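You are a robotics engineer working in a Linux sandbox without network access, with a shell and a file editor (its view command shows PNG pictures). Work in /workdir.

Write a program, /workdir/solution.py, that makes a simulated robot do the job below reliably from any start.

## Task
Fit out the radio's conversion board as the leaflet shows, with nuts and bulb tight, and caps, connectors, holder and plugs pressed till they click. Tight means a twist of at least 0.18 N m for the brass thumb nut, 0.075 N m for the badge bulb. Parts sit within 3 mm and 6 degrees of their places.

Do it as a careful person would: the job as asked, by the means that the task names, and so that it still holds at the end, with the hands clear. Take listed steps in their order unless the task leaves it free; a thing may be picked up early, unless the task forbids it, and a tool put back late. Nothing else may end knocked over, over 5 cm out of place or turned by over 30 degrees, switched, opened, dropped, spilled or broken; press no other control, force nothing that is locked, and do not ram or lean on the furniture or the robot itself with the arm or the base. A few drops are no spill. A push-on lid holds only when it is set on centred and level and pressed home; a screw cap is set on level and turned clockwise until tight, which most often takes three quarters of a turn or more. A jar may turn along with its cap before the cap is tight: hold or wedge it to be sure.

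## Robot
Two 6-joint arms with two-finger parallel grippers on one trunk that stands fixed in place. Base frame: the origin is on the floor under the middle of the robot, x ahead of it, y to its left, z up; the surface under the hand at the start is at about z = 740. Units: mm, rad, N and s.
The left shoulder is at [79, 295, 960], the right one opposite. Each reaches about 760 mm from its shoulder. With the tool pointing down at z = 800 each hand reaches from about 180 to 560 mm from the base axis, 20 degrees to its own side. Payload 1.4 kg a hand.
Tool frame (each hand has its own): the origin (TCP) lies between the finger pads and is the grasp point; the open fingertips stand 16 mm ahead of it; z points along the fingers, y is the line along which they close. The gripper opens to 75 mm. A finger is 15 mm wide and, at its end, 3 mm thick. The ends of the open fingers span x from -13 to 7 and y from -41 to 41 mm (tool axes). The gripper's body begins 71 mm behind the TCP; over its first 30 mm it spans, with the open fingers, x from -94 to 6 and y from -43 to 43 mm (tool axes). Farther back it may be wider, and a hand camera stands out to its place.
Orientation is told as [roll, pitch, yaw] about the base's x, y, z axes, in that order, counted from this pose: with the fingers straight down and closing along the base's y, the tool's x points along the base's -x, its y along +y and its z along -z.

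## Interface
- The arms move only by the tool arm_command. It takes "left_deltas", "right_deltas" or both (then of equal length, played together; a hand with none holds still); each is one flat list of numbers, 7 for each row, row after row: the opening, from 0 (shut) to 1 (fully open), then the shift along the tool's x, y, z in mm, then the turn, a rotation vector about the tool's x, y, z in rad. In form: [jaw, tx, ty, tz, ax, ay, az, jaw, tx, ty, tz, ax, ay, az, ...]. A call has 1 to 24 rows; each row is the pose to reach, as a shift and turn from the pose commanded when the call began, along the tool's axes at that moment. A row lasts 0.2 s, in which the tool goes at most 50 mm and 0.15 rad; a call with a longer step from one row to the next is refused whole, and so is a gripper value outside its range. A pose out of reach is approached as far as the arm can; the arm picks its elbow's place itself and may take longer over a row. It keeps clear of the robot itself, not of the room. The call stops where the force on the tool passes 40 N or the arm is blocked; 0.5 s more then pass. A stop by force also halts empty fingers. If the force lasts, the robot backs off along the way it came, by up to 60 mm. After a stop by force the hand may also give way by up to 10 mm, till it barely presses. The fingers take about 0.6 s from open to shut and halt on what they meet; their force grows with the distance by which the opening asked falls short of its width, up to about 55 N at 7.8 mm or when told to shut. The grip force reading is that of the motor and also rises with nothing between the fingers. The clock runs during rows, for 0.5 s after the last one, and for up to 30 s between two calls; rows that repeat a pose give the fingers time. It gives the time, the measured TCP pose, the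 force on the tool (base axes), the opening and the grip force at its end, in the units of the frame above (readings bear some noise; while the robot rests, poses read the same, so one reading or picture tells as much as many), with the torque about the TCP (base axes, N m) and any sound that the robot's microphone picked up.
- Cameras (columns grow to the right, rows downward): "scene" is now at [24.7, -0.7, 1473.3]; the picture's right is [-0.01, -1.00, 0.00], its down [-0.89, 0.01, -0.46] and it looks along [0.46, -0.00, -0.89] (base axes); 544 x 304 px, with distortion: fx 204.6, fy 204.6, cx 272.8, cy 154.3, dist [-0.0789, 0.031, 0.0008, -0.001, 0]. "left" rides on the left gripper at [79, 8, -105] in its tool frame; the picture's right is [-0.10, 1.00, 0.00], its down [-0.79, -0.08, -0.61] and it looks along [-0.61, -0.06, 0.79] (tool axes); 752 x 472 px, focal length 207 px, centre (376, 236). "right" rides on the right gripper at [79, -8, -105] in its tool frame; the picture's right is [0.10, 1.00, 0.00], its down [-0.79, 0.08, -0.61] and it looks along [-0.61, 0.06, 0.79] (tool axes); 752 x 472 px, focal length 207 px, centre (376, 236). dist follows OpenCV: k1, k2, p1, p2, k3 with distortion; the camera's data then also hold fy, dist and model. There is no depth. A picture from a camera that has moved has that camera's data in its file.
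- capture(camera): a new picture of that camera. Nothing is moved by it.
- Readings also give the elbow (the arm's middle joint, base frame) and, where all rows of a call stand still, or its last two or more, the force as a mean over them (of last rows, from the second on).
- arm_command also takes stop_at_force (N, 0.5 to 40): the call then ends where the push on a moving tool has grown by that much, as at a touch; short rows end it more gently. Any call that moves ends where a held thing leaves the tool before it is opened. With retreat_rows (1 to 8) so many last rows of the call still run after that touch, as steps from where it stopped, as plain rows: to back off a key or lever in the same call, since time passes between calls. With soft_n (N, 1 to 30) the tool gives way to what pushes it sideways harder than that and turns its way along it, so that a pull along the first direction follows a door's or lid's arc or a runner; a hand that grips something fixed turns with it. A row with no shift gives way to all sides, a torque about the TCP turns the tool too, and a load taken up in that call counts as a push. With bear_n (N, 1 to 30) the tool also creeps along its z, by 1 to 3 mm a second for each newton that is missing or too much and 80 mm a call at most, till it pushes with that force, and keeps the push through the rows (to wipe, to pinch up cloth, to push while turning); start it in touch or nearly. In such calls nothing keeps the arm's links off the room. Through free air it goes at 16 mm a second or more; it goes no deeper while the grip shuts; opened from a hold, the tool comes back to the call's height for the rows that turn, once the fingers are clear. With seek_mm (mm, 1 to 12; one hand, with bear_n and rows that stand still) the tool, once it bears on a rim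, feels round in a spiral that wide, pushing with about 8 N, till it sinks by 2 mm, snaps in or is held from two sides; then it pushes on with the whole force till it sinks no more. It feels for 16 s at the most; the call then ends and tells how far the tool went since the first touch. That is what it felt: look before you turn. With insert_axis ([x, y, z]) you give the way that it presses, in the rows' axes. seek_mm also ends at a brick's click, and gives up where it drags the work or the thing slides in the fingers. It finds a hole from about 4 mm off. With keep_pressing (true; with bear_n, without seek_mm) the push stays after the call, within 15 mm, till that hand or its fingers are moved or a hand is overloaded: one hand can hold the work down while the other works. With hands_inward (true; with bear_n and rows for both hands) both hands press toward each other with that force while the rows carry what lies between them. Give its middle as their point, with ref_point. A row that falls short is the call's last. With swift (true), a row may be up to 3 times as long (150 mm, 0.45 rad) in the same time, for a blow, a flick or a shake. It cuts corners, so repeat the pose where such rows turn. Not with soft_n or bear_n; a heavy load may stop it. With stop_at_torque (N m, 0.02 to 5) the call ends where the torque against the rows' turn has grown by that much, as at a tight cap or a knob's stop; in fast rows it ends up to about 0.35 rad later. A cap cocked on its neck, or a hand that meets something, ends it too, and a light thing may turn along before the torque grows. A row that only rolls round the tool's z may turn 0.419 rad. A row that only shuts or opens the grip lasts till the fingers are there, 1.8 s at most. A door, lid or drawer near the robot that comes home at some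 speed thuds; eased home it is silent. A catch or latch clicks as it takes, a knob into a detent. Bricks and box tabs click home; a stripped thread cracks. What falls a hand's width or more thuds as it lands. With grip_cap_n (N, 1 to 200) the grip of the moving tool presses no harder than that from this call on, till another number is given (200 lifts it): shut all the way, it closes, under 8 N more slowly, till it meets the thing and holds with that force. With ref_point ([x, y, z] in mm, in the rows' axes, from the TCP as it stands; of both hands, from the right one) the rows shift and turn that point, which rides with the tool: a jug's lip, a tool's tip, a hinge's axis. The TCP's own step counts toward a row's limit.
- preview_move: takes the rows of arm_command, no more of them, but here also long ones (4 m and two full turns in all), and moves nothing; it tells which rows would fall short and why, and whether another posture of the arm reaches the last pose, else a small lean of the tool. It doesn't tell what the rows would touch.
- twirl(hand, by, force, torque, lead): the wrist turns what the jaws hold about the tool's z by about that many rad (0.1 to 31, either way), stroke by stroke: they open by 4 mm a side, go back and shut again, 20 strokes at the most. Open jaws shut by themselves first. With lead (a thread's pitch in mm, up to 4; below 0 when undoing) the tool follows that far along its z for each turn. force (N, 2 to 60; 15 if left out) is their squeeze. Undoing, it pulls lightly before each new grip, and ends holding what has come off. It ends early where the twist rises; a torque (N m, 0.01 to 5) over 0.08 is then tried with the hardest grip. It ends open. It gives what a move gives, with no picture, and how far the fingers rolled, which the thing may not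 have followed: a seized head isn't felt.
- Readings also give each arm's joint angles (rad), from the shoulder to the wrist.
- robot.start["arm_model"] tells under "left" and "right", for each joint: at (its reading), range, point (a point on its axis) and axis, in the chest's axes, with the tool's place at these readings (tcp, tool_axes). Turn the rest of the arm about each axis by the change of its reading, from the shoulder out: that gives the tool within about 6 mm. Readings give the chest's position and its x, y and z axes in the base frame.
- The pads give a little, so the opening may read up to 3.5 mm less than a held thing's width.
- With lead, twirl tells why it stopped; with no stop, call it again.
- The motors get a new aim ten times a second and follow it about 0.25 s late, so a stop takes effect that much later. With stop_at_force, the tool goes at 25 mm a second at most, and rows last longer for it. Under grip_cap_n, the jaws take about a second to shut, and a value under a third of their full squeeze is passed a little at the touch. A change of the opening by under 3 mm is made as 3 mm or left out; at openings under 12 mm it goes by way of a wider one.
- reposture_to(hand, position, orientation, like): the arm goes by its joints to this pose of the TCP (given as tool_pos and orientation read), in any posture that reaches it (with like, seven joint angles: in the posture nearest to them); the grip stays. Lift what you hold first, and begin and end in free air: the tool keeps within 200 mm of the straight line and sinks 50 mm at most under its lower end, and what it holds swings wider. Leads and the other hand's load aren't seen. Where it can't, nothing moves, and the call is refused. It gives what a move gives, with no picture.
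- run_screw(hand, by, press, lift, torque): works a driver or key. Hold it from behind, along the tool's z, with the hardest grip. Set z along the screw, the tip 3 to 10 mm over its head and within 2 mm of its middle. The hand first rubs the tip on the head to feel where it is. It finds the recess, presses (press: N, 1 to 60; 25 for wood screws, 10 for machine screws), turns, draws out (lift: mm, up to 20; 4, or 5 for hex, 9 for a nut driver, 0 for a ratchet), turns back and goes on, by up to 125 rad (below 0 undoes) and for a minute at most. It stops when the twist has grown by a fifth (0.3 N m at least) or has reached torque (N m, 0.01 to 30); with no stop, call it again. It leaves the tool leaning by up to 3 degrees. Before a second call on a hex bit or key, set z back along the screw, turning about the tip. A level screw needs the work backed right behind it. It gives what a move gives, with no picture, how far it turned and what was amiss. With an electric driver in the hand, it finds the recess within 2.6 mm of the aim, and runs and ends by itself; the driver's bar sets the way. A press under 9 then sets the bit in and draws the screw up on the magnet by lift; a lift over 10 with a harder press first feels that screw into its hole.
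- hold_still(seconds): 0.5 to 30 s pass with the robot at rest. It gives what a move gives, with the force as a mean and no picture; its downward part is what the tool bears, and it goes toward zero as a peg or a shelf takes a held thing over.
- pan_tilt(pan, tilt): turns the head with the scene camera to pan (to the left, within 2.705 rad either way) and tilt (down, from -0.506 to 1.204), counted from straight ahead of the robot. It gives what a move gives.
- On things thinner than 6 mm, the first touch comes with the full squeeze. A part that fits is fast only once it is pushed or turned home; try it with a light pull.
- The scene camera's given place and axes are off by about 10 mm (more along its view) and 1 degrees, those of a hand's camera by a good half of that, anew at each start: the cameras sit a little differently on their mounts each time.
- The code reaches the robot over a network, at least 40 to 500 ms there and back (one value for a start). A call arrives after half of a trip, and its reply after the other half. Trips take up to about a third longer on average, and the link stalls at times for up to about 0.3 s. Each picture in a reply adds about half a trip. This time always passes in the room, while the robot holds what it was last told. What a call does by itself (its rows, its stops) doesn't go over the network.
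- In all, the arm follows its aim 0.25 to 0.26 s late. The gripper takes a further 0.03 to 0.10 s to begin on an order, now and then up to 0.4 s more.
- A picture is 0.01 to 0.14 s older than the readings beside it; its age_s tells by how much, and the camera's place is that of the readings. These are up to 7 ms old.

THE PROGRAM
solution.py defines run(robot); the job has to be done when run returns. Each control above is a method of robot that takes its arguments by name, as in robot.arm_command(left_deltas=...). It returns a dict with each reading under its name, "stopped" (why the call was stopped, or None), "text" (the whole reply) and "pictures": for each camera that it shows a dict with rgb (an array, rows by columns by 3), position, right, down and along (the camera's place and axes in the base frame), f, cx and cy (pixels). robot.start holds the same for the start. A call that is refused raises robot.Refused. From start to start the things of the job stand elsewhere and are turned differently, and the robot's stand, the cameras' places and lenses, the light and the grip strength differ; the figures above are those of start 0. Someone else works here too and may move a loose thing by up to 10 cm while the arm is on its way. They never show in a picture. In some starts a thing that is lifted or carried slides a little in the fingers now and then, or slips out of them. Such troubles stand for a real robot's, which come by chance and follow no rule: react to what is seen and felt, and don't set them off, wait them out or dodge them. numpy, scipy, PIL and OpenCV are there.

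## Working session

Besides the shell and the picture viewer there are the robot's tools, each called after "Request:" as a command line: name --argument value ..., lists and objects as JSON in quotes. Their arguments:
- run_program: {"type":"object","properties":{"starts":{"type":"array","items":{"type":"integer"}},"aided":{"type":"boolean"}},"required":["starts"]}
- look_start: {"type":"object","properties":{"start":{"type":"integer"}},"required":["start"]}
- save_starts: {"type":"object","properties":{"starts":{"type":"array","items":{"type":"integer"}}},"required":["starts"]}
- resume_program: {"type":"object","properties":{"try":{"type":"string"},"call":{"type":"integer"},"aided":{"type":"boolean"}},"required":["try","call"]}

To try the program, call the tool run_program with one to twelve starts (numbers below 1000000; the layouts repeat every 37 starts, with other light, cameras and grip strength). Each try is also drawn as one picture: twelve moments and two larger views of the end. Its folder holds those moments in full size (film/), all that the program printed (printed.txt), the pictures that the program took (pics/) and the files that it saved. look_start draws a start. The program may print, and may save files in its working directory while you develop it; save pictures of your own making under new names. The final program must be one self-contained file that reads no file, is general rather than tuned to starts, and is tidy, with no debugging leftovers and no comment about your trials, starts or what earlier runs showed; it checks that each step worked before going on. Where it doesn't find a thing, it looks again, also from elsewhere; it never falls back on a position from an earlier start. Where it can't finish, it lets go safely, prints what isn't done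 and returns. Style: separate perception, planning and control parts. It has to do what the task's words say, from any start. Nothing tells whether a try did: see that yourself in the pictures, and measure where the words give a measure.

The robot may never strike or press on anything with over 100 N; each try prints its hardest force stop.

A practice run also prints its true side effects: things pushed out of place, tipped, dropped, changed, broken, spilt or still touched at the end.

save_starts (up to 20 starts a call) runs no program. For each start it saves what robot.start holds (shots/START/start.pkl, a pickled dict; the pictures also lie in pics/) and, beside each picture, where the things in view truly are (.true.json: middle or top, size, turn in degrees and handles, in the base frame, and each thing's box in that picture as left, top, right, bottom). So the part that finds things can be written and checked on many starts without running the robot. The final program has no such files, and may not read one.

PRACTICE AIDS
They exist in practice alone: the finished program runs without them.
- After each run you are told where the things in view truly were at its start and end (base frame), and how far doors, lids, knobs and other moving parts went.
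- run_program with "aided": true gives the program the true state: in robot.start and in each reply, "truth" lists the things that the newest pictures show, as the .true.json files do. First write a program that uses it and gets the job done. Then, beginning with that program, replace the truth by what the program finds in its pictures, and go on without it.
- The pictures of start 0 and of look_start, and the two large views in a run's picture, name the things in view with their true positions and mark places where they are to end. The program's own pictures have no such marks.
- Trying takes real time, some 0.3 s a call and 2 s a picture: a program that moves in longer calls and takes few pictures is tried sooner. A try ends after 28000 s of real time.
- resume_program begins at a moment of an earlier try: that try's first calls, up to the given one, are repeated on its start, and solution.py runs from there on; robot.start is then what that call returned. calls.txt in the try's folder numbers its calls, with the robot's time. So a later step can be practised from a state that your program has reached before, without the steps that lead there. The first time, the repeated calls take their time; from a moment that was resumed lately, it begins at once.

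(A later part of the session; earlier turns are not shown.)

```bash
cd /workdir && cat src/g_control.py src/e_scene.py
```

```text
# ======================================================================================
# Control: one hand
# ======================================================================================

class Hand:
    """Drives one arm so that its true tool, not its command, goes where it is sent."""
    STIFFNESS = np.array([370, 370, 370, 16, 16, 16]) * 1e3     # of the joints, N mm / rad
    ROW_SHIFT, ROW_TURN, ROWS = 42.0, 0.125, 22

    def __init__(self, robot, scene, arm):
        self.robot, self.scene, self.arm = robot, scene, arm
        self.aim, self.jaw, self.parked = self.told, 1.0, False
        self.held, self.leg = None, None
        self.force, self.moment, self.clicks = np.zeros(3), np.zeros(3), 0

    @property
    def told(self):
        return chain(self.arm.side, self.arm.q)[0]

    @property
    def balls(self):
        own = gripper_balls(max(self.arm.gap, self.jaw * FULL_GAP))
        if self.held is None:
            return own
        points = apply(self.held.local, self.held.kind.hull)
        return np.vstack([own, np.c_[points, np.zeros(len(points))]])

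    @property
    def parking(self):
        return pose(tool_axes(0.7 * self.arm.side, 0), (270, 480 * self.arm.side, 1000))

    @property
    def bears(self):
        """Whether the tool rests on something."""
        return self.force[2] > 7

    def grips(self, width):
        return self.jaw == 0 and max(width - 4.5, 4) < self.arm.gap < width + 1.5

    def _listen(self, reply):
        for sounds in re.findall("heard:(.*)", reply["text"]):
            self.clicks += len(re.findall("snap|click", sounds)) - sounds.count("pop")
        return reply

    def look(self):
        name = self.arm.name
        return self.scene.view_from(self.arm, self._listen(self.robot.capture(camera=name))["pictures"][name])

    def _send(self, aims, **options):
        """One call, a row for each aim. Tells whether a torque that was waited for ended it."""
        arm, rows = self.arm, []
        for aim in aims:
            rows += [self.jaw, *untwist(inv(self.aim) @ aim)]
        try:
            reply = self._listen(self.robot.arm_command(**{arm.name + "_deltas": list(map(float, rows))}, **options))
        except self.robot.Refused as refusal:
            raise Trouble(f"move refused: {refusal}")
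        self.force = np.array(reply.get(arm.name + "_mean force", reply[arm.name + "_force"]))
        self.moment = np.array(reply[arm.name + "_moment"])
        arm.moved_to(arm.told_pose(reply), self.force)
        arm.gap, self.parked = reply[arm.name + "_finger_gap"], False
        self.aim = self.told if reply["stopped"] else aims[-1]
        if reply["stopped"] and "torque grew" not in reply["stopped"]:
            raise Trouble(f"move stopped: {reply['stopped']}")
        return bool(reply["stopped"])

    def follow(self, readings, pace=1.0, trust=0.6, **options):
        """Runs through joint readings, easing in and out. The share `trust` of what the
        tool then falls short is made up for in all later moves."""
        readings = np.array([solve_joints(self.arm.side, self.aim)[0], *readings])
        tools = np.array([chain(self.arm.side, q)[0] for q in readings])
        steps = np.array([untwist(D) for D in inv(tools[:-1]) @ tools[1:]])
        rows = np.maximum(norm(steps[:, :3], axis=1) / self.ROW_SHIFT, norm(steps[:, 3:], axis=1) / self.ROW_TURN)
        along = np.r_[0, np.cumsum(np.maximum(rows, abs(np.diff(readings, axis=0)).max(1) / 0.2) + 1e-6)] / pace
        speeds = np.ones(int(along[-1] + 2.3) if along[-1] > 0.3 else 1)
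        speeds[[0, -1]] = 0.5, 0.2
        at = np.cumsum(speeds) / speeds.sum() * along[-1]
        route = np.array([np.interp(at, along, joint) for joint in readings.T]).T
        for part in np.array_split(route, (len(route) - 1) // self.ROWS + 1):
            if self._send([chain(self.arm.side, q)[0] for q in part], **options):
                return True
        self.aim = self.aim @ twist(trust * (not self.bears) * untwist(inv(self.aim) @ self.told))
        return False

    def _pushing(self, q, push, point=(0, 0, 0)):
        """The aim with which the soft joints, held at q, push down at a point of the tool frame."""
        tool, points, axes = chain(self.arm.side, q)
        return q + push * (np.cross(apply(tool, point) - points, -UP) * axes).sum(1) / self.STIFFNESS

    def trace(self, tools, pace, trust=0.0, push=0.0, **options):
        return self.follow([self._pushing(self.arm.joints_for(M), push) for M in tools], pace, trust, **options)

    def glide(self, target, pace=0.5, trust=0.6):
        """Takes the tool straight to the target."""
        self.trace(line(self.arm.pose, target), pace, trust)

    def rise(self, height, pace=0.4):
        """Lifts the tool, as straight as the arm's reach allows."""
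        self.glide(self.arm.within_reach(shifted(self.arm.pose, height * UP)), pace)

    def withdraw(self):
        """Draws the open fingers back from a part, and up."""
        M = self.arm.pose
        self.glide(self.arm.within_reach(shifted(M, 16 * UP - 16 * M[:3, 2])), 0.4)

    def settle(self, target, point=(0, 0, 0), tolerance=1.1):
        """Comes down on the target, and hops till a point of the tool frame is within the
        tolerance. Always arriving from above keeps the joints' friction the same.
        Where it rests on something, it aims a little higher."""
        for _ in range(4):
            if self.bears:
                target = shifted(target, 1.5 * UP)
            elif norm((apply(target, point) - apply(self.arm.pose, point)) * (1, 1, 0.7)) < tolerance:
                break
            self.trace([shifted(target, 5 * UP), target], 0.12, 0.6)

    def press(self, point, way, limit=28.0):
        """Pushes down at a point of the tool frame, harder and harder, till a click is heard
        or the tool has gone that way; then it eases off. True after a click."""
        q, clicks, floor = solve_joints(self.arm.side, self.aim)[0], self.clicks, self.arm.pose[2, 3] - way
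        for push in np.arange(6, 2.2 * limit, 5):
            self._send([chain(self.arm.side, self._pushing(q, f, point))[0] for f in (push - 2.5, push, push, push)])
            if self.clicks > clicks or self.force[2] > limit or self.arm.pose[2, 3] < floor:
                break
        self.trace([self.arm.pose], 0.4)
        return self.clicks > clicks

    def open(self, gap):
        self.jaw = min(gap / FULL_GAP, 1.0)
        self._send([self.aim], grip_cap_n=200)

    def close(self, force):
        self.jaw = 0.0
        self._send([self.aim] * 2, grip_cap_n=force)


class Scene:
    """Everything that is known about the bench, kept up to date from the hand cameras."""
    CELL = 5.0
    CELLS = np.stack(np.meshgrid(np.arange(130, 850, CELL), np.arange(-720, 720, CELL), indexing="ij"), -1)
    AT_REST = np.array([20, 20, 0.2, 0.6 * DEG, 0.6 * DEG, 20 * DEG])

    def __init__(self, start):
        self.belief = Belief()
        self.arms = {name: Arm(self.belief, name, start) for name in ("left", "right")}
        self.board, self.leaflet = Thing(self.belief, BOARD), Thing(self.belief, LEAFLET)
        self.parts, self.board_missed = [], False
        self.mat = np.zeros(self.CELLS.shape[:2], bool)

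    @property
    def things(self):
        return [t for t in (self.board, self.leaflet, *self.parts) if t.known]

    @property
    def cord_end(self):
        """Where the cord leaves the power supply once that is in its tray."""
        return apply(self.board.pose, CORD_ROOT + (*TRAY_AT, BOARD_TOP))

    def loose(self, kind):
        return [t for t in self.parts if t.kind is kind and t.loose]

    def missing(self):
        return [k for k in LOOSE_KINDS if sum(t.kind is k for t in self.things) < k.count]

    def spare(self, kind):
        """A thing of that kind that stands for nothing yet."""
        thing = next((t for t in self.parts if t.kind is kind and not t.known), None)
        if thing is None:
            thing = Thing(self.belief, kind)
            self.parts.append(thing)
        return thing

    def overview(self, picture):
        """Places board and leaflet roughly from the head camera; tells whether both were seen."""
        view = View(picture, camera_pose(picture))
        (board_score, board), (leaflet_score, leaflet) = find_board(view), find_leaflet(view)
        if board_score > 0.5 and leaflet_score > 0.35:
            self.board.put(self._as_before(board), [15, 15, 0.05, 1e-4, 1e-4, 2.5 * DEG])
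            self.leaflet.put(leaflet, [7, 12, 0.05, 1e-4, 1e-4, 2 * DEG], self.board)
            self.leaflet.hand_to(None)
        return board_score > 0.5 and leaflet_score > 0.35

    def _as_before(self, M):
        """Of the two ways round of the board's outline, the one in which the board was known."""
        turned = self.board.known and M[:3, 0] @ self.board.pose[:3, 0] < 0
        return M @ pose(rot("z", np.pi * turned))

    def view_from(self, arm, picture):
        arm.q = solve_joints(arm.side, camera_pose(picture) @ inv(arm.told_mount))[0]
        view = View(picture, arm.pose @ arm.mount)
        view.arm = arm
        return view

    def bodies_around(self, view, but=()):
        """The grippers and all things in the picture, bar some."""
        bodies = [b for arm in self.arms.values() if arm not in but
                  for b in gripper_bodies(arm.pose, arm.gap)]
        return bodies + [t.body for t in self.things if t not in but and self.in_view(view, t)]

    @staticmethod
    def in_view(view, thing):
        middle = thing.middle
        return view.shows(view.project(middle), -thing.kind.radius / view.pixel_size(middle))

    def footprint(self, thing, margin):
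        """The cells of the mat under a thing and within a margin round it."""
        local = apply(inv(thing.pose), np.dstack([self.CELLS, np.full(self.mat.shape, thing.middle[2])]))
        return np.maximum(thing.kind.low - local, local - thing.kind.high).max(-1) < margin

    def on_board(self, point):
        return bool((abs(apply(inv(self.board.pose), point)) < BOARD.high)[:2].all())

    def floor_under(self, point):
        return TABLE + BOARD_TOP * self.on_board(point)

    # ---- following what is known

    def measure(self, view, thing, slack=np.zeros(6), axes=np.eye(3), start=None, reach=16):
        """Fits a thing that may have moved by `slack` to the picture. Gives the fit and a
        function that adopts it, or None where too little of the thing shows."""
        if not self.in_view(view, thing):
            return None, None
        middle, noise, both = thing.middle, picture_noise(view, thing), np.kron(np.eye(2), axes)
        A = adjoint(pose(p=-middle)) @ (thing.jacobian() - view.arm.jacobian(camera=True))
        spread = self.belief.spread(A) + noise + both @ np.diag(np.square(slack)) @ both.T
        family = [thing] + [t for t in self.things if t.rides_on(thing)]
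        others = self.bodies_around(view, family + [view.arm] * (thing.kind is OPEN_FINGERS))
        reach = min(search_reach(view, middle, thing.kind.radius, spread), reach)
        move = np.zeros(6) if start is None else untwist(start @ inv(thing.pose), middle)
        fit = fit_model(view, [t.body for t in family], others, middle, spread, reach, move, 0.8)
        if fit and fit.share < 0.72 and reach < 10 and thing.kind in (BOARD, AMP) and not thing.held:
            wide = fit_model(view, [t.body for t in family], others, middle, 9 * spread, 10, move, 0.8)
            fit = wide if wide and wide.share > fit.share + 0.03 else fit

        def adopt():
            thing.loosen(slack, axes)
            self.belief.update(A, fit.H, fit.g, noise)
            view.camera = view.arm.pose @ view.arm.mount
            return True

        return (fit, adopt) if fit and fit.count >= min(0.5 * thing.kind.radius + 6, 100) else (None, None)

    def track(self, view, thing, slack=0.0, share=0.5, surprise=50, **search):
        """True if the thing is about where it was believed, False if not, None if unseen."""
        turn = min(slack / thing.kind.radius, 15 * DEG)
        fit, adopt = self.measure(view, thing, [slack, slack, 0, 0, 0, turn], **search)
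        return fit and bool(fit.share > share and fit.surprise < surprise) and adopt()

    def track_board(self, view):
        """Follows the board, and searches the whole picture where it is not found."""
        found = self.track(view, self.board, 0.15, 0.45, 20)
        if found is not None:
            found = bool(found or self.track(view, self.board, 2.5, 0.48)
                         or self.track(view, self.board, 40, 0.6, start=self._as_before(find_board(view)[1]))
                         or self.track(view, self.board, 0.15, 0.3, 6))
            self.board_missed = not found
        return found

    def track_around(self, view, but):
        """Gets the camera's bearings from the board and the other things near by."""
        self.track_board(view)
        for thing in self.parts:
            if thing.loose and thing is not but and view.pixel_size(thing.middle) < 0.06 * thing.kind.radius + 0.4:
                self.track(view, thing, 0.3, 0.6, 16)

    def track_held(self, view, thing):
        """Follows a part in the fingers, which may be as it was, have slid down or have turned too."""
        closing = view.arm.pose[:3, 1]
        level = unit(np.cross(closing, UP))
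        axes, best, adopt, points = np.c_[level, closing, np.cross(level, closing)], 0.45, None, 0
        noise = 1 / thing.kind.radius   # of a share, as small parts have few edge points
        for aside, down, turn, handicap in ((0, 0, 0, 0), (0.6, 5, 0.7, 0.04 + noise), (1.5, 6, 6, 0.08 + 2.4 * noise)):
            fit, then = self.measure(view, thing, [aside, 0, down, 0, turn * DEG, 0], axes)
            if fit and fit.count > 0.7 * points:
                merit = fit.share - handicap - 0.1 * np.log(max(fit.surprise / 6, 1))
                points = max(points, fit.count)
                if merit > best:
                    best, adopt = merit, then
            if best > 0.68:
                break
        return adopt and adopt()

    def track_fingers(self, view):
        """The wide open fingers tell how the camera sits on its gripper."""
        fingers = self.spare(OPEN_FINGERS)
        fingers.put(view.arm.pose, np.full(6, 1e-4), view.arm)
        found = self.track(view, fingers, share=0.55)
        fingers.known = False
        return found

    # ---- finding what is not

    def survey(self, view, grain=1.9):
        """Follows, forgets and finds the loose things that show in pixels finer than `grain`."""
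        self.track_board(view)
        self.track(view, self.leaflet, share=0.4)
        doubted = []
        for thing in sorted(self.parts, key=lambda t: -t.kind.radius):
            if thing.loose and view.pixel_size(thing.middle) < grain:
                tracked, pixel = self.track(view, thing, 0.5), view.pixel_size(thing.middle)
                colours = self._colours_at(view, thing)
                if colours is not None and (not tracked or pixel < 0.8 * thing.grain):
                    doubted.append((thing, tracked or colours > 0.4 and pixel > 0.9 * thing.grain))
        for thing, _ in doubted:
            thing.known = False
        strange = unlike_mat(view.log)
        found = self._search(view, strange, grain)
        for thing, plausible in doubted:
            twin = next((f for f in found if overlap(f[:2], (thing.kind, thing.pose))), None)
            if twin is None:
                thing.known = bool(plausible)
            elif twin[0] is thing.kind and (view.pixel_size(thing.middle) < 1.1 * thing.grain or not plausible):
                self._settle(view, thing, twin[1])
                found = [f for f in found if f is not twin]
            elif plausible and view.pixel_size(thing.middle) > thing.grain:
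                thing.known = True
                found = [f for f in found if f is not twin]
        for kind, M in found:
            self._settle(view, self.spare(kind), M)
        self._chart_mat(view, strange)

    def _settle(self, view, thing, M):
        thing.put(M, self.AT_REST)
        thing.grain = view.pixel_size(thing.middle)
        thing.known = bool(self.track(view, thing, reach=5))

    def _colours_at(self, view, thing):
        """The share of the thing's place that shows its colours; None unless in plain sight."""
        own = silhouette(view, [thing.body], 0)
        sight = norm(thing.middle - view.eye)
        nearer = [b for b in self.bodies_around(view, [thing, self.board, self.leaflet])
                  if norm(b[1][:3, 3] - view.eye) < sight + 20]
        seen = own & ~silhouette(view, nearer, 2)
        if seen.sum() < max(0.75 * own.sum(), 25) or not view.shows(view.project(thing.middle), 15):
            return None
        return np.mean(np.min([mismatch(view.log[seen], c) for c in thing.kind.palette], axis=0) < 0.8)

    def _search(self, view, strange, grain):
        """Kinds and poses that explain the patches of colour which no known thing covers."""
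        found, wanted = [], self.missing()
        known = [(t.kind, t.pose) for t in self.parts if t.loose]
        bodies = self.bodies_around(view)
        slab = silhouette(view, [(BOARD.solids[:1], self.board.pose)], 2)
        fittings = [(BOARD.solids[1:], M) if solids is BOARD.solids else (solids, M) for solids, M in bodies]
        hidden = silhouette(view, fittings, 2)
        strange = np.where(slab, np.minimum(strange, mismatch(view.log, MDF)), strange)
        for palette in dict.fromkeys(kind.palette for kind in LOOSE_KINDS):
            unlike = np.min([mismatch(view.log, colour) for colour in palette], axis=0)
            for tolerance in (0.9, 0.25):
                for blob in blobs((unlike < tolerance) & (unlike < strange) & ~hidden):
                    spot = view.on_level(blob.mean(0), TABLE + 10)
                    floor = self.floor_under(view.on_level(blob.mean(0), TABLE + BOARD_TOP + 6))
                    kinds = [k for k in LOOSE_KINDS if k.palette == palette and (floor == TABLE or k in wanted)]
                    plain = view.pixel_size(spot) < grain and self._on_bench(spot) and view.shows(blob, 2).all()
                    match = plain and recognise(view, kinds, blob, hidden, floor, bodies)
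                    if match and not any(overlap(match, other) for other in found + known):
                        found.append(match)
                        bodies.append((match[0].solids, match[1]))
                        hidden = hidden | silhouette(view, bodies[-1:], 2)
        return found

    def _on_bench(self, spot):
        x, y = spot[:2] - self.board.pose[:2, 3]
        return -290 < x < 250 and -545 < y < 480

    def _chart_mat(self, view, strange):
        points = np.dstack([self.CELLS, np.full(self.mat.shape, TABLE)])
        uv = view.project(points)
        seen = view.shows(uv) & (norm(points - view.eye, axis=-1) < 2 * (view.eye[2] - TABLE))
        u, v = uv[seen].astype(int).T
        bare = cv2.dilate(strange, np.ones((3, 3), "u1"))[v, u] < 0.95
        self.mat[seen] = np.where(silhouette(view, self.bodies_around(view), 4)[v, u], self.mat[seen], bare)


def recognise(view, kinds, blob, hidden, floor, others):
    """Tries the ways in which the kinds could make this blob; gives the best kind and pose."""
    tried, matches = [], []

    def attempt(kind, M, share):
        if any(k is kind and angle_between(kind, M, N) < 35 * DEG for k, N in tried):
            return
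        tried.append((kind, M))
        middle, slack = apply(M, kind.middle), 2.5 + 0.06 * kind.radius
        spread = np.diag(np.square([slack, slack, 1, 1 * DEG, 1 * DEG, 12 * DEG]))
        fit = fit_model(view, [(kind.solids, M)], others, middle, spread,
                        min(search_reach(view, middle, kind.radius, spread), 12))
        if fit and fit.count >= 14 and fit.share > share:
            matches.append((kind, twist(fit.move, middle) @ M))

    def best():
        points = np.vstack([apply(M, kind.corners) for kind, M in matches])
        return min(matches, key=lambda m: shading_error(view, (m[0].solids, m[1]), others, points))

    guesses = [(score, kind, M) for kind in kinds for score, M in guess_poses(view, kind, blob, hidden, floor)]
    guesses.sort(key=lambda guess: -guess[0])
    for score, kind, M in guesses:
        if score > max(0.45, guesses[0][0] - 0.17) and len(tried) < 8:
            attempt(kind, M, 0.48)
    if not matches:
        return None
    kind, M = best()
    tried, matches = [(kind, M)], [(kind, M)]
    for turn in (np.pi, np.pi / 2, -np.pi / 2)[:3 if kind.radius < 16 else 1]:
        attempt(kind, twist(np.r_[0, 0, 0, turn * UP], apply(M, kind.middle)) @ M, 0.36)
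    M = best()[1]
    rest = settled(kind, M, floor)
    seen, middle = apply(M, kind.middle), apply(rest, kind.middle)
    return kind, shifted(rest, view.on_level(view.project(seen), middle[2]) - middle)


def overlap(a, b):
    """Whether two things, each a kind and a pose, lie in the same place."""
    def inside(kind, M, other, N):
        point = apply(inv(N) @ M, kind.middle)
        return ((point > other.low - 3) & (point < other.high + 3)).all()
    return inside(*a, *b) or inside(*b, *a)


def angle_between(kind, M, N):
    """The least turn that makes a thing at M look as it would at N."""
    R = M[:3, :3].T @ N[:3, :3]
    if not kind.turns:
        return np.arccos(np.clip(R[2, 2], -1, 1))
    same = rot("z", np.arange(kind.turns) * 2 * np.pi / kind.turns)
    return Rotation.from_matrix(R @ same).magnitude().min()


def settled(kind, M, floor=TABLE):
    """The resting pose next to M."""
    up = M[2, :3]
    if not kind.turns and abs(up[2]) < 0.7:
        R = rot("z", np.arctan2(M[1, 2], M[0, 2])) @ ON_SIDE
    else:
        k = abs(up).argmax()
        R = Rotation.align_vectors(UP, M[:3, k] * np.sign(up[k]))[0].as_matrix() @ M[:3, :3]
    return kind.resting(R, apply(M, kind.middle)[:2], floor)
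```

```bash
cd /workdir && cat src/b_models.py
```

```text
# ======================================================================================
# Models
# ======================================================================================

# Colours of level faces, in a picture scaled so that the mat has the colour MAT.
MAT, SHADED_MAT = (80, 103, 103), (58, 68, 56)
WHITE, CREAM, BLACK, GREY = (205, 190, 168), (195, 172, 122), (37, 33, 29), (48, 44, 40)
GREEN, DARK_GREEN, RED, BLUE = (88, 152, 90), (33, 55, 33), (125, 30, 17), (40, 35, 70)
WOOD, MDF, BRASS, STEEL = (170, 126, 76), (129, 97, 52), (138, 90, 15), (130, 116, 98)
GLINTING_BRASS, PRINT, PALE_GREEN = (205, 158, 52), (105, 95, 78), (100, 112, 86)


class Solid:
    """A convex piece of a model: it can be hit by rays, outlined and kept clear of."""

    def __init__(self, corners, colour, sharp=True, shade=0.44, glint=None):
        self.corners = np.array(corners, float)
        self.low, self.high = self.corners.min(0), self.corners.max(0)
        self.middle, self.radius = (self.low + self.high) / 2, norm(self.high - self.low) / 2
        self.colour, self.sharp, self.shade, self.glint = np.array(colour, float), sharp, shade, glint
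        self.bulky = (self.high - self.low).min() > 0.6

    def looks(self, rays, normals):
        """Its colours under light from above, for directions in the room's axes."""
        colours = self.colour * (1 - self.shade * (1 - np.clip(normals[:, 2:], -0.4, 1)))
        if self.glint is not None:
            mirrored = rays[:, 2:] - 2 * (rays * normals).sum(1, keepdims=True) * normals[:, 2:]
            colours += (self.glint - colours) * np.exp((mirrored - 1) / 0.05)
        return colours


class Prism(Solid):
    """The convex hull of some corners."""

    def __init__(self, corners, colour, **looks):
        super().__init__(corners, colour, **looks)
        hull = ConvexHull(self.corners)
        planes = hull.equations.round(6) + 0.0
        self.planes = np.unique(planes, axis=0)
        self.ridges = [self.corners[np.delete(face, k)]
                       for i, face in enumerate(hull.simplices)
                       for k, j in enumerate(hull.neighbors[i])
                       if j > i and planes[i, :3] @ planes[j, :3] < 0.99]

    def hit(self, origin, rays):
        slope = rays @ self.planes[:, :3].T
        t = -(self.planes[:, :3] @ origin + self.planes[:, 3]) / np.where(slope == 0, 1e-9, slope)
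        entries = np.where(slope < 0, t, -np.inf)
        first = entries.max(1)
        inside = (first > 0) & (first <= np.where(slope < 0, np.inf, t).min(1))
        return np.where(inside, first, np.inf), self.planes[entries.argmax(1), :3]

    def outline(self, eye, step):
        for a, b in self.ridges:
            yield from _dots_on_line(a, b, step)

    def distance(self, points):
        beyond = np.maximum(self.low - points, points - self.high)
        return np.maximum((points @ self.planes[:, :3].T + self.planes[:, 3]).max(-1),
                          norm(np.maximum(beyond, 0), axis=-1) + np.minimum(beyond.max(-1), 0))


class Cone(Solid):
    """An upright frustum between two (height, radius) rings."""

    def __init__(self, xy, foot, top, colour, **looks):
        self.centre = np.array([*xy, 0.0])
        (self.z0, self.r0), (self.z1, self.r1) = foot, top
        self.flare = (self.r1 - self.r0) / (self.z1 - self.z0)
        super().__init__([self.centre + (r * np.cos(a), r * np.sin(a), z)
                          for z, r in (foot, top) for a in np.arange(12) * np.pi / 6],
                         colour, **looks)

    def hit(self, origin, rays):
        o = origin - self.centre
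        r, rise = self.r0 + self.flare * (o[2] - self.z0), self.flare * rays[:, 2]
        a, b = (rays[:, :2] ** 2).sum(1) - rise ** 2 + 1e-12, rays[:, :2] @ o[:2] - r * rise
        root = b * b - a * (o[:2] @ o[:2] - r * r)
        t = (-b - np.sqrt(np.maximum(root, 0))) / a
        p = o + t[:, None] * rays
        t[(root <= 0) | (t <= 0) | (p[:, 2] < self.z0) | (p[:, 2] > self.z1)] = np.inf
        normals = unit(unit(p * (1, 1, 0)) - self.flare * UP)
        if not self.z0 <= o[2] <= self.z1:
            z, r, way = (self.z1, self.r1, 1) if o[2] > self.z1 else (self.z0, self.r0, -1)
            to_end = (z - o[2]) / (rays[:, 2] + 1e-12)
            on_end = (to_end > 0) & (norm(o[:2] + to_end[:, None] * rays[:, :2], axis=1) <= r)
            t[on_end], normals[on_end] = to_end[on_end], way * UP
        return t, normals

    def outline(self, eye, step):
        for z, r in ((self.z1, self.r1), (self.z0, self.r0))[:1 + self.bulky]:
            if r > step / 2:
                n = int(np.clip(2 * np.pi * r / step, 8, 32))
                spokes = rot("z", np.arange(n) * 2 * np.pi / n)
                yield self.centre + r * spokes[:, :, 0] + z * UP, spokes[:, :, 1]
        e = eye - self.centre
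        cosine = (self.r0 + self.flare * (e[2] - self.z0)) / norm(e[:2])
        if abs(cosine) < 1:
            for u in rot("z", np.arctan2(e[1], e[0]) + np.arccos(cosine) * np.r_[1, -1])[:, :, 0]:
                yield from _dots_on_line(self.centre + u * self.r0 + self.z0 * UP,
                                         self.centre + u * self.r1 + self.z1 * UP, step)

    def distance(self, points):
        p = points - self.centre
        out = norm(p[..., :2], axis=-1) - max(self.r0, self.r1)
        over = np.maximum(self.z0 - p[..., 2], p[..., 2] - self.z1)
        return np.where((out > 0) & (over > 0), np.hypot(out, over), np.maximum(out, over))


def _dots_on_line(a, b, step):
    length = norm(b - a)
    if length > 0.8 * step:
        n = min(int(length / step) + 1, 40)
        yield a + np.outer((np.arange(n) + 0.7) / (n + 0.4), b - a), np.tile(unit(b - a), (n, 1))


def slab(xy, size, z0, z1):
    return [(xy[0] + i * size[0] / 2, xy[1] + j * size[1] / 2, z)
            for i in (-1, 1) for j in (-1, 1) for z in (z0, z1)]


def block(xy, size, z0, z1, colour, **looks):
    return Prism(slab(xy, size, z0, z1), colour, **looks)


def rod(xy, radius, z0, z1, colour, **looks):
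    return Cone(xy, (z0, radius), (z1, radius), colour, **looks)


def hole(xy, radius, z, colour):
    return rod(xy, radius, z - 0.05, z + 0.05, colour)


def lathe(profile, colour, **looks):
    return [Cone((0, 0), a, b, colour, **looks) for a, b in zip(profile, profile[1:]) if b[0] > a[0]]


def fence(xy, inner, wall, z0, z1, colour, bevel, **looks):
    """Four walls round a pocket, with a bevel that leads into it."""
    section = [(0, z0), (0, z1 - bevel), (bevel, z1), (wall, z1), (wall, z0)]
    return [Prism([(xy[0] + i * (inner[0] / 2 + out), xy[1] + j * (inner[1] / 2 + out), z)
                   for out, z in section for i, j in ends], colour, **looks)
            for ends in (((1, 1), (1, -1)), ((-1, 1), (-1, -1)), ((1, 1), (-1, 1)), ((1, -1), (-1, -1)))]


# One finger by levels along the tool's z: (z, rear edge, thickness); the front edge is at x = 6.
FINGER = np.array([(15.4, -4.7, 3.2), (0, -17.4, 5.7), (-8, -22.6, 7), (-40, -43.5, 19.7), (-62, -90, 23)])
FINGER_FRONT, FULL_GAP = 6.0, 75.0


def finger(side, gap):
    return [Prism([(x, side * (gap / 2 + y), z) for z, rear, thick in FINGER[levels]
                   for x in (FINGER_FRONT, rear) for y in (0, thick)], GREY, sharp=sharp, shade=0)
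            for levels, sharp in ((slice(0, 3), True), (slice(2, 4), True), (slice(3, 5), False))]


FINGER_SOLIDS = {side: finger(side, 0) for side in (1, -1)}
PALM_SOLIDS = [block((-44, 0), (100, 90), -100, -62, GREY)]
CAMERA_AT = np.array([79.0, 0.0, -105.0])
TRUNK_FRONT, TRUNK_TOP = 168.0, 905.0


def _finger_balls():
    for z in (13.8, 11, 7.5, 4, 0, -5, -11, -18, -26, -35, -45, -55):
        rear, thick = (np.interp(-z, -FINGER[:, 0], FINGER[:, k]) for k in (1, 2))
        r = thick / 2
        for x in np.linspace(FINGER_FRONT - r, rear + r, int((FINGER_FRONT - rear) / thick) + 2):
            yield x, r, z, r


FINGER_BALLS = np.array(list(_finger_balls()))
PALM_BALLS = np.array(
    [(x, y, z, 10) for x in np.linspace(-85, -3, 6) for y in np.linspace(-36, 36, 5) for z in (-71, -92)]
    + [(-88, y, -68, 15) for y in np.linspace(-32, 32, 5)]
    + [(-44, 0, z, r) for z, r in ((-125, 36), (-165, 36), (-205, 40), (-240, 48))]
    + [(x, 0, -126, 13) for x in (10, 30, 50)] + [(86, y, -115, 21.5) for y in (-8, 8)])


def gripper_balls(gap):
    """Spheres (x, y, z, radius) that fill the gripper, in the tool frame."""
    balls = FINGER_BALLS + (0, gap / 2, 0, 0)
    return np.vstack([balls, balls * (1, -1, 1, 1), PALM_BALLS])


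def gripper_bodies(tool, gap):
    return [(PALM_SOLIDS, tool)] + [(solids, tool @ pose(p=(0, side * gap / 2, 0)))
                                    for side, solids in FINGER_SOLIDS.items()]


@dataclass(frozen=True)
class Grip:
    """Where a part is held: the fingers close along its "x" or "y" over `point`,
    which then lies `depth` ahead of the TCP."""
    axis: str
    width: float
    point: tuple
    depth: float


@dataclass(frozen=True)
class Thread:
    """How a part is screwed home."""
    pitch: float
    squeeze: float
    tight: float    # the twist that counts as tight, with a margin
    limit: float    # the rise of the twist at which a stroke is stopped
    push: float     # on the last turn, so that what the part is screwed into doesn't turn along


UPRIGHT, UPSIDE_DOWN, ON_SIDE, ON_BACK = np.eye(3), rot("x", np.pi), rot("y", np.pi / 2), rot("x", -np.pi / 2)


@dataclass(eq=False)
class Kind:
    """A kind of thing. Its frame stands at the middle of its foot, as it is fitted."""
    name: str
    solids: list
    palette: tuple = ()         # the colours by which it is spotted
    count: int = 1
    rests: tuple = (UPRIGHT,)   # the ways in which it can lie, the usual one first
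    turns: int = 1              # how often it looks the same in a turn about z; 0 if round
    grips: tuple = ()
    squeeze: float = 40.0
    entry: float = 0.0          # how deep it goes into its place
    approach: float = 12.0      # from how far over that it has to come straight down
    stop: float = 0.0           # how far over its seat it rests till it is pressed or screwed
    capture: float = 2.0        # from how far aside it still slides in
    clicks: bool = False
    thread: Thread = None
    self_righting: float = 0.0  # the lean from which it safely settles upright
    lean: float = 0.0           # how far it may lean about its x when it is taken or let go
    tilt_cost: float = 0.3      # how much a tool tilted by 45 degrees hampers fitting it

    def __post_init__(self):
        self.corners = np.vstack([s.corners for s in self.solids])
        self.low, self.high = self.corners.min(0), self.corners.max(0)
        self.middle = (self.low + self.high) / 2
        self.radius = norm(self.corners - self.middle, axis=1).max()

    @property
    def hull(self):
        """Points that fill its bounding box."""
        ticks = [np.linspace(a, b, int((b - a) / 16) + 2) for a, b in zip(self.low, self.high)]
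        return np.stack(np.meshgrid(*ticks), -1).reshape(-1, 3)

    def resting(self, R, xy, floor=TABLE):
        """The pose with axes R and the middle over xy, touching the floor."""
        middle, lowest = R @ self.middle, (R[..., 2, :] @ self.corners.T).min(-1)
        return pose(R, (np.asarray(xy) @ np.eye(2, 3) - middle) * (1, 1, 0)
                    + np.multiply.outer(floor - lowest, UP))


BOARD_TOP, POST_TOP, STUD_TOP, PCB = 15.0, 41.0, 75.0, 1.6
AMP_AT, TRAY_AT, SEAT_AT = np.array([-62.65, -44.9]), np.array([-58.5, 52.5]), (86, 50.5)
CLIPS_AT, STUDS_AT = [(44, -52), (100, -52)], [TRAY_AT + (0, y) for y in (34, -34)]
AMP_HOLES = [(x, y) for y in (32, -32) for x in (-49, 49)]
SOCKETS_AT, JACK_AT = [(-18, -27), (18, -27)], (-42, 0)
CORD_ROOT = np.array([-65.0, 0.0, 17.0])    # on the power supply

OPEN_FINGERS = Kind("open fingers", finger(1, FULL_GAP) + finger(-1, FULL_GAP))
BOARD = Kind("board", [
    block((0, 0), (260, 190), 3, BOARD_TOP, MDF),
    *[rod(AMP_AT + xy, 1.8, BOARD_TOP, POST_TOP, WHITE) for xy in AMP_HOLES],
    *[rod(xy, 2.7, BOARD_TOP, STUD_TOP, STEEL, sharp=False) for xy in STUDS_AT],
    *fence(TRAY_AT, (112.8, 44.7), 4.1, BOARD_TOP, 22, (165, 120, 72), 2, shade=0.5),
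    *[s for xy in CLIPS_AT for s in fence(xy, (30.9, 20.8), 3, BOARD_TOP, 20.2, (135, 128, 122), 1.2, shade=0.6)],
    rod(SEAT_AT, 18, BOARD_TOP, 27, WHITE), hole(SEAT_AT, 9.1, 27, (100, 85, 65))])
LEAFLET = Kind("leaflet", [
    Prism([(x, y, z) for x, z in outline for y in (-212, 212)], colour, sharp=sharp, shade=0.1)
    for outline, colour, sharp in ((((0, 0), (0, 4), (75, 124), (76, 122)), WHITE, True),
                                   (((75, 124), (76, 122), (170, 276), (171, 274)), WHITE, False),
                                   (((2, 0), (171, 272), (175, 0)), MDF, False))])
STAND = Kind("stand", [
    block((0, 0), (40, 100), 0, 17, WOOD),
    hole((0, 27), 9.75, 17, (120, 90, 55)), hole((0, -27), 7.5, 17, (120, 90, 55))], (WOOD,))
SPACER = Kind("spacer", [
    rod((0, 0), 6, 0, 14, WHITE), *[hole((0, 0), 2.3, z, (90, 85, 75)) for z in (0, 14)]],
    (WHITE, CREAM), count=4, rests=(UPRIGHT, ON_SIDE), turns=0, grips=(Grip("y", 12, (0, 0, 8), 9),),
    entry=26, self_righting=25 * DEG)
AMP = Kind("amplifier", [
    block((0, 0), (110, 76), 0, PCB, RED), *[hole(xy, 2.45, PCB, MAT) for xy in AMP_HOLES],
    block((0, 9), (38, 26), PCB, 23, (16, 14, 12)), block((46, 0), (15.4, 28.5), PCB, 2.1, BLUE),
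    rod(JACK_AT, 7, PCB, 13, BLACK), hole(JACK_AT, 3.5, 13, (8, 6, 6)),
    *[s for xy in SOCKETS_AT for s in fence(xy, (15.6, 10.6), 2.25, PCB, 8.8, GREEN, 1, shade=0.6)],
    *[rod((x, y), 4, PCB, 9.7, STEEL) for x in (-27, 27) for y in (-11, 24.3)]],
    (RED, BLACK, GREEN, BLUE), grips=(Grip("y", 26, (0, 9, 15), 6), Grip("x", 38, (0, 7, 17), 8)), squeeze=50, entry=12)
CAP = Kind("cap", [
    *lathe([(0, 5.9), (13.1, 5.9), (15, 4)], BLACK, shade=0.6), hole((0, 0), 2.7, 0, (22, 20, 18))],
    (BLACK,), count=4, rests=(ON_SIDE, UPRIGHT, UPSIDE_DOWN), turns=0, grips=(Grip("y", 12, (0, 0, 7.5), 9.5),),
    squeeze=55, entry=10.4, stop=1.5, clicks=True, self_righting=25 * DEG)
TERMINAL = Kind("terminal block", [
    block((0, 0), (15.2, 10.2), 0, 7, GREEN), block((0, 0), (17, 13), 7, 22, GREEN),
    *[block((x, y), (4, 0.1), 10, 15, (35, 50, 25)) for x in (-4, 4) for y in (-6.5, 6.5)],
    *[hole((x, 0), 2.5, 22, STEEL) for x in (-4, 4)]],
    (GREEN,), count=2, rests=(ON_BACK, UPRIGHT, ON_SIDE, UPSIDE_DOWN), turns=2,
    grips=(Grip("x", 17, (0, 0, 15), 9), Grip("y", 13, (0, 0, 15), 9)),
    squeeze=55, entry=7, stop=6, capture=1.5, clicks=True, self_righting=10 * DEG, tilt_cost=0.8)
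SUPPLY = Kind("power supply", [
    Prism(slab((0, 0), (110, 43), 3, 29) + slab((0, 0), (104, 37), 0, 32), BLACK),
    block((-60, 0), (10, 7.5), 13, 20.5, BLACK),
    *[block(xy, size, 32, 32.1, PRINT, sharp=False) for xy, size in (((32, -1), (24, 7.5)), ((-18, 10), (57, 4)))]],
    (BLACK,), grips=tuple(Grip("y", 43, (x, 0, 21), 3) for x in (0, -17, 17, -28, 28)), squeeze=55, entry=5.6,
    approach=58, lean=20 * DEG)
BAR = Kind("clamp bar", [
    block((0, 0), (22, 90), 0, 12, WOOD),
    *[hole((0, y), 3.65, z, (60, 50, 35)) for y in (-34, 34) for z in (0, 12)]],
    (WOOD,), rests=(UPRIGHT, ON_SIDE), turns=2, grips=(Grip("x", 22, (0, 0, 6.5), 9.5),), entry=28)
NUT = Kind("thumb nut", [
    *lathe([(0, 7.7), (7, 7.7), (7, 13), (15, 13)], BRASS, shade=0.55, glint=GLINTING_BRASS),
    *[hole((0, 0), 3.1, z, (30, 25, 10)) for z in (0, 15)]],
    (BRASS, GLINTING_BRASS), count=2, rests=(UPRIGHT, UPSIDE_DOWN), turns=0, grips=(Grip("y", 26, (0, 0, 11), 8),),
    entry=16, stop=5.5, thread=Thread(1.0, 50, 0.35, 0.4, 0))
PLUG = Kind("plug", [
    rod((0, 0), 2.75, 0, 9, STEEL, sharp=False),
    *lathe([(9, 5.8), (30.5, 5.8), (30.5, 4.2), (40.5, 2.4)], BLACK)],
    (BLACK,), rests=(ON_SIDE,), turns=0, grips=(Grip("y", 11.6, (0, 0, 21), 9.5),),
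    squeeze=55, entry=9, stop=8, clicks=True)
LEVER = Kind("lever connector", [
    block((0, 0), (30, 20), 0, 12.5, DARK_GREEN),
    *[block((5.67 * i, 0), (4.3, 16.3), 12.5, 14, WHITE) for i in range(-2, 3)]],
    (DARK_GREEN, PALE_GREEN, WHITE), count=2, rests=(UPRIGHT, ON_BACK, ON_SIDE, UPSIDE_DOWN), turns=2,
    grips=(Grip("y", 20, (0, 0, 11.5), 10), Grip("x", 30, (0, 0, 11.5), 10)),
    squeeze=55, entry=5, stop=4, capture=1.5, clicks=True)
HOLDER = Kind("lamp holder", [
    *lathe([(0, 9), (11, 9), (11, 13.1), (45.3, 13.1)], WHITE, shade=0.3),
    hole((0, 0), 6.3, 45.3, (140, 125, 110))],
    (WHITE, CREAM), rests=(ON_SIDE, UPRIGHT, UPSIDE_DOWN), turns=0, grips=(Grip("y", 26, (0, 0, 30), 4),),
    squeeze=55, entry=11.5, stop=10, clicks=True, self_righting=8 * DEG)
BULB = Kind("bulb", [
    rod((0, 0), 5.9, 0, 20.4, STEEL, sharp=False),
    *lathe([(20.4, 6.9), (26.6, 11.2), (46.3, 11.2), (52.6, 8.6), (56, 3.2)], CREAM, shade=0.1)],
    (WHITE, CREAM), rests=(ON_SIDE,), turns=0, grips=(Grip("y", 22.4, (0, 0, 37), 5.5),), squeeze=20,
    entry=18, stop=5, thread=Thread(2.0, 35, 0.1, 0.25, 22))

LOOSE_KINDS = (AMP, SUPPLY, STAND, BAR, LEVER, BULB, HOLDER, NUT, TERMINAL, PLUG, SPACER, CAP)
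```

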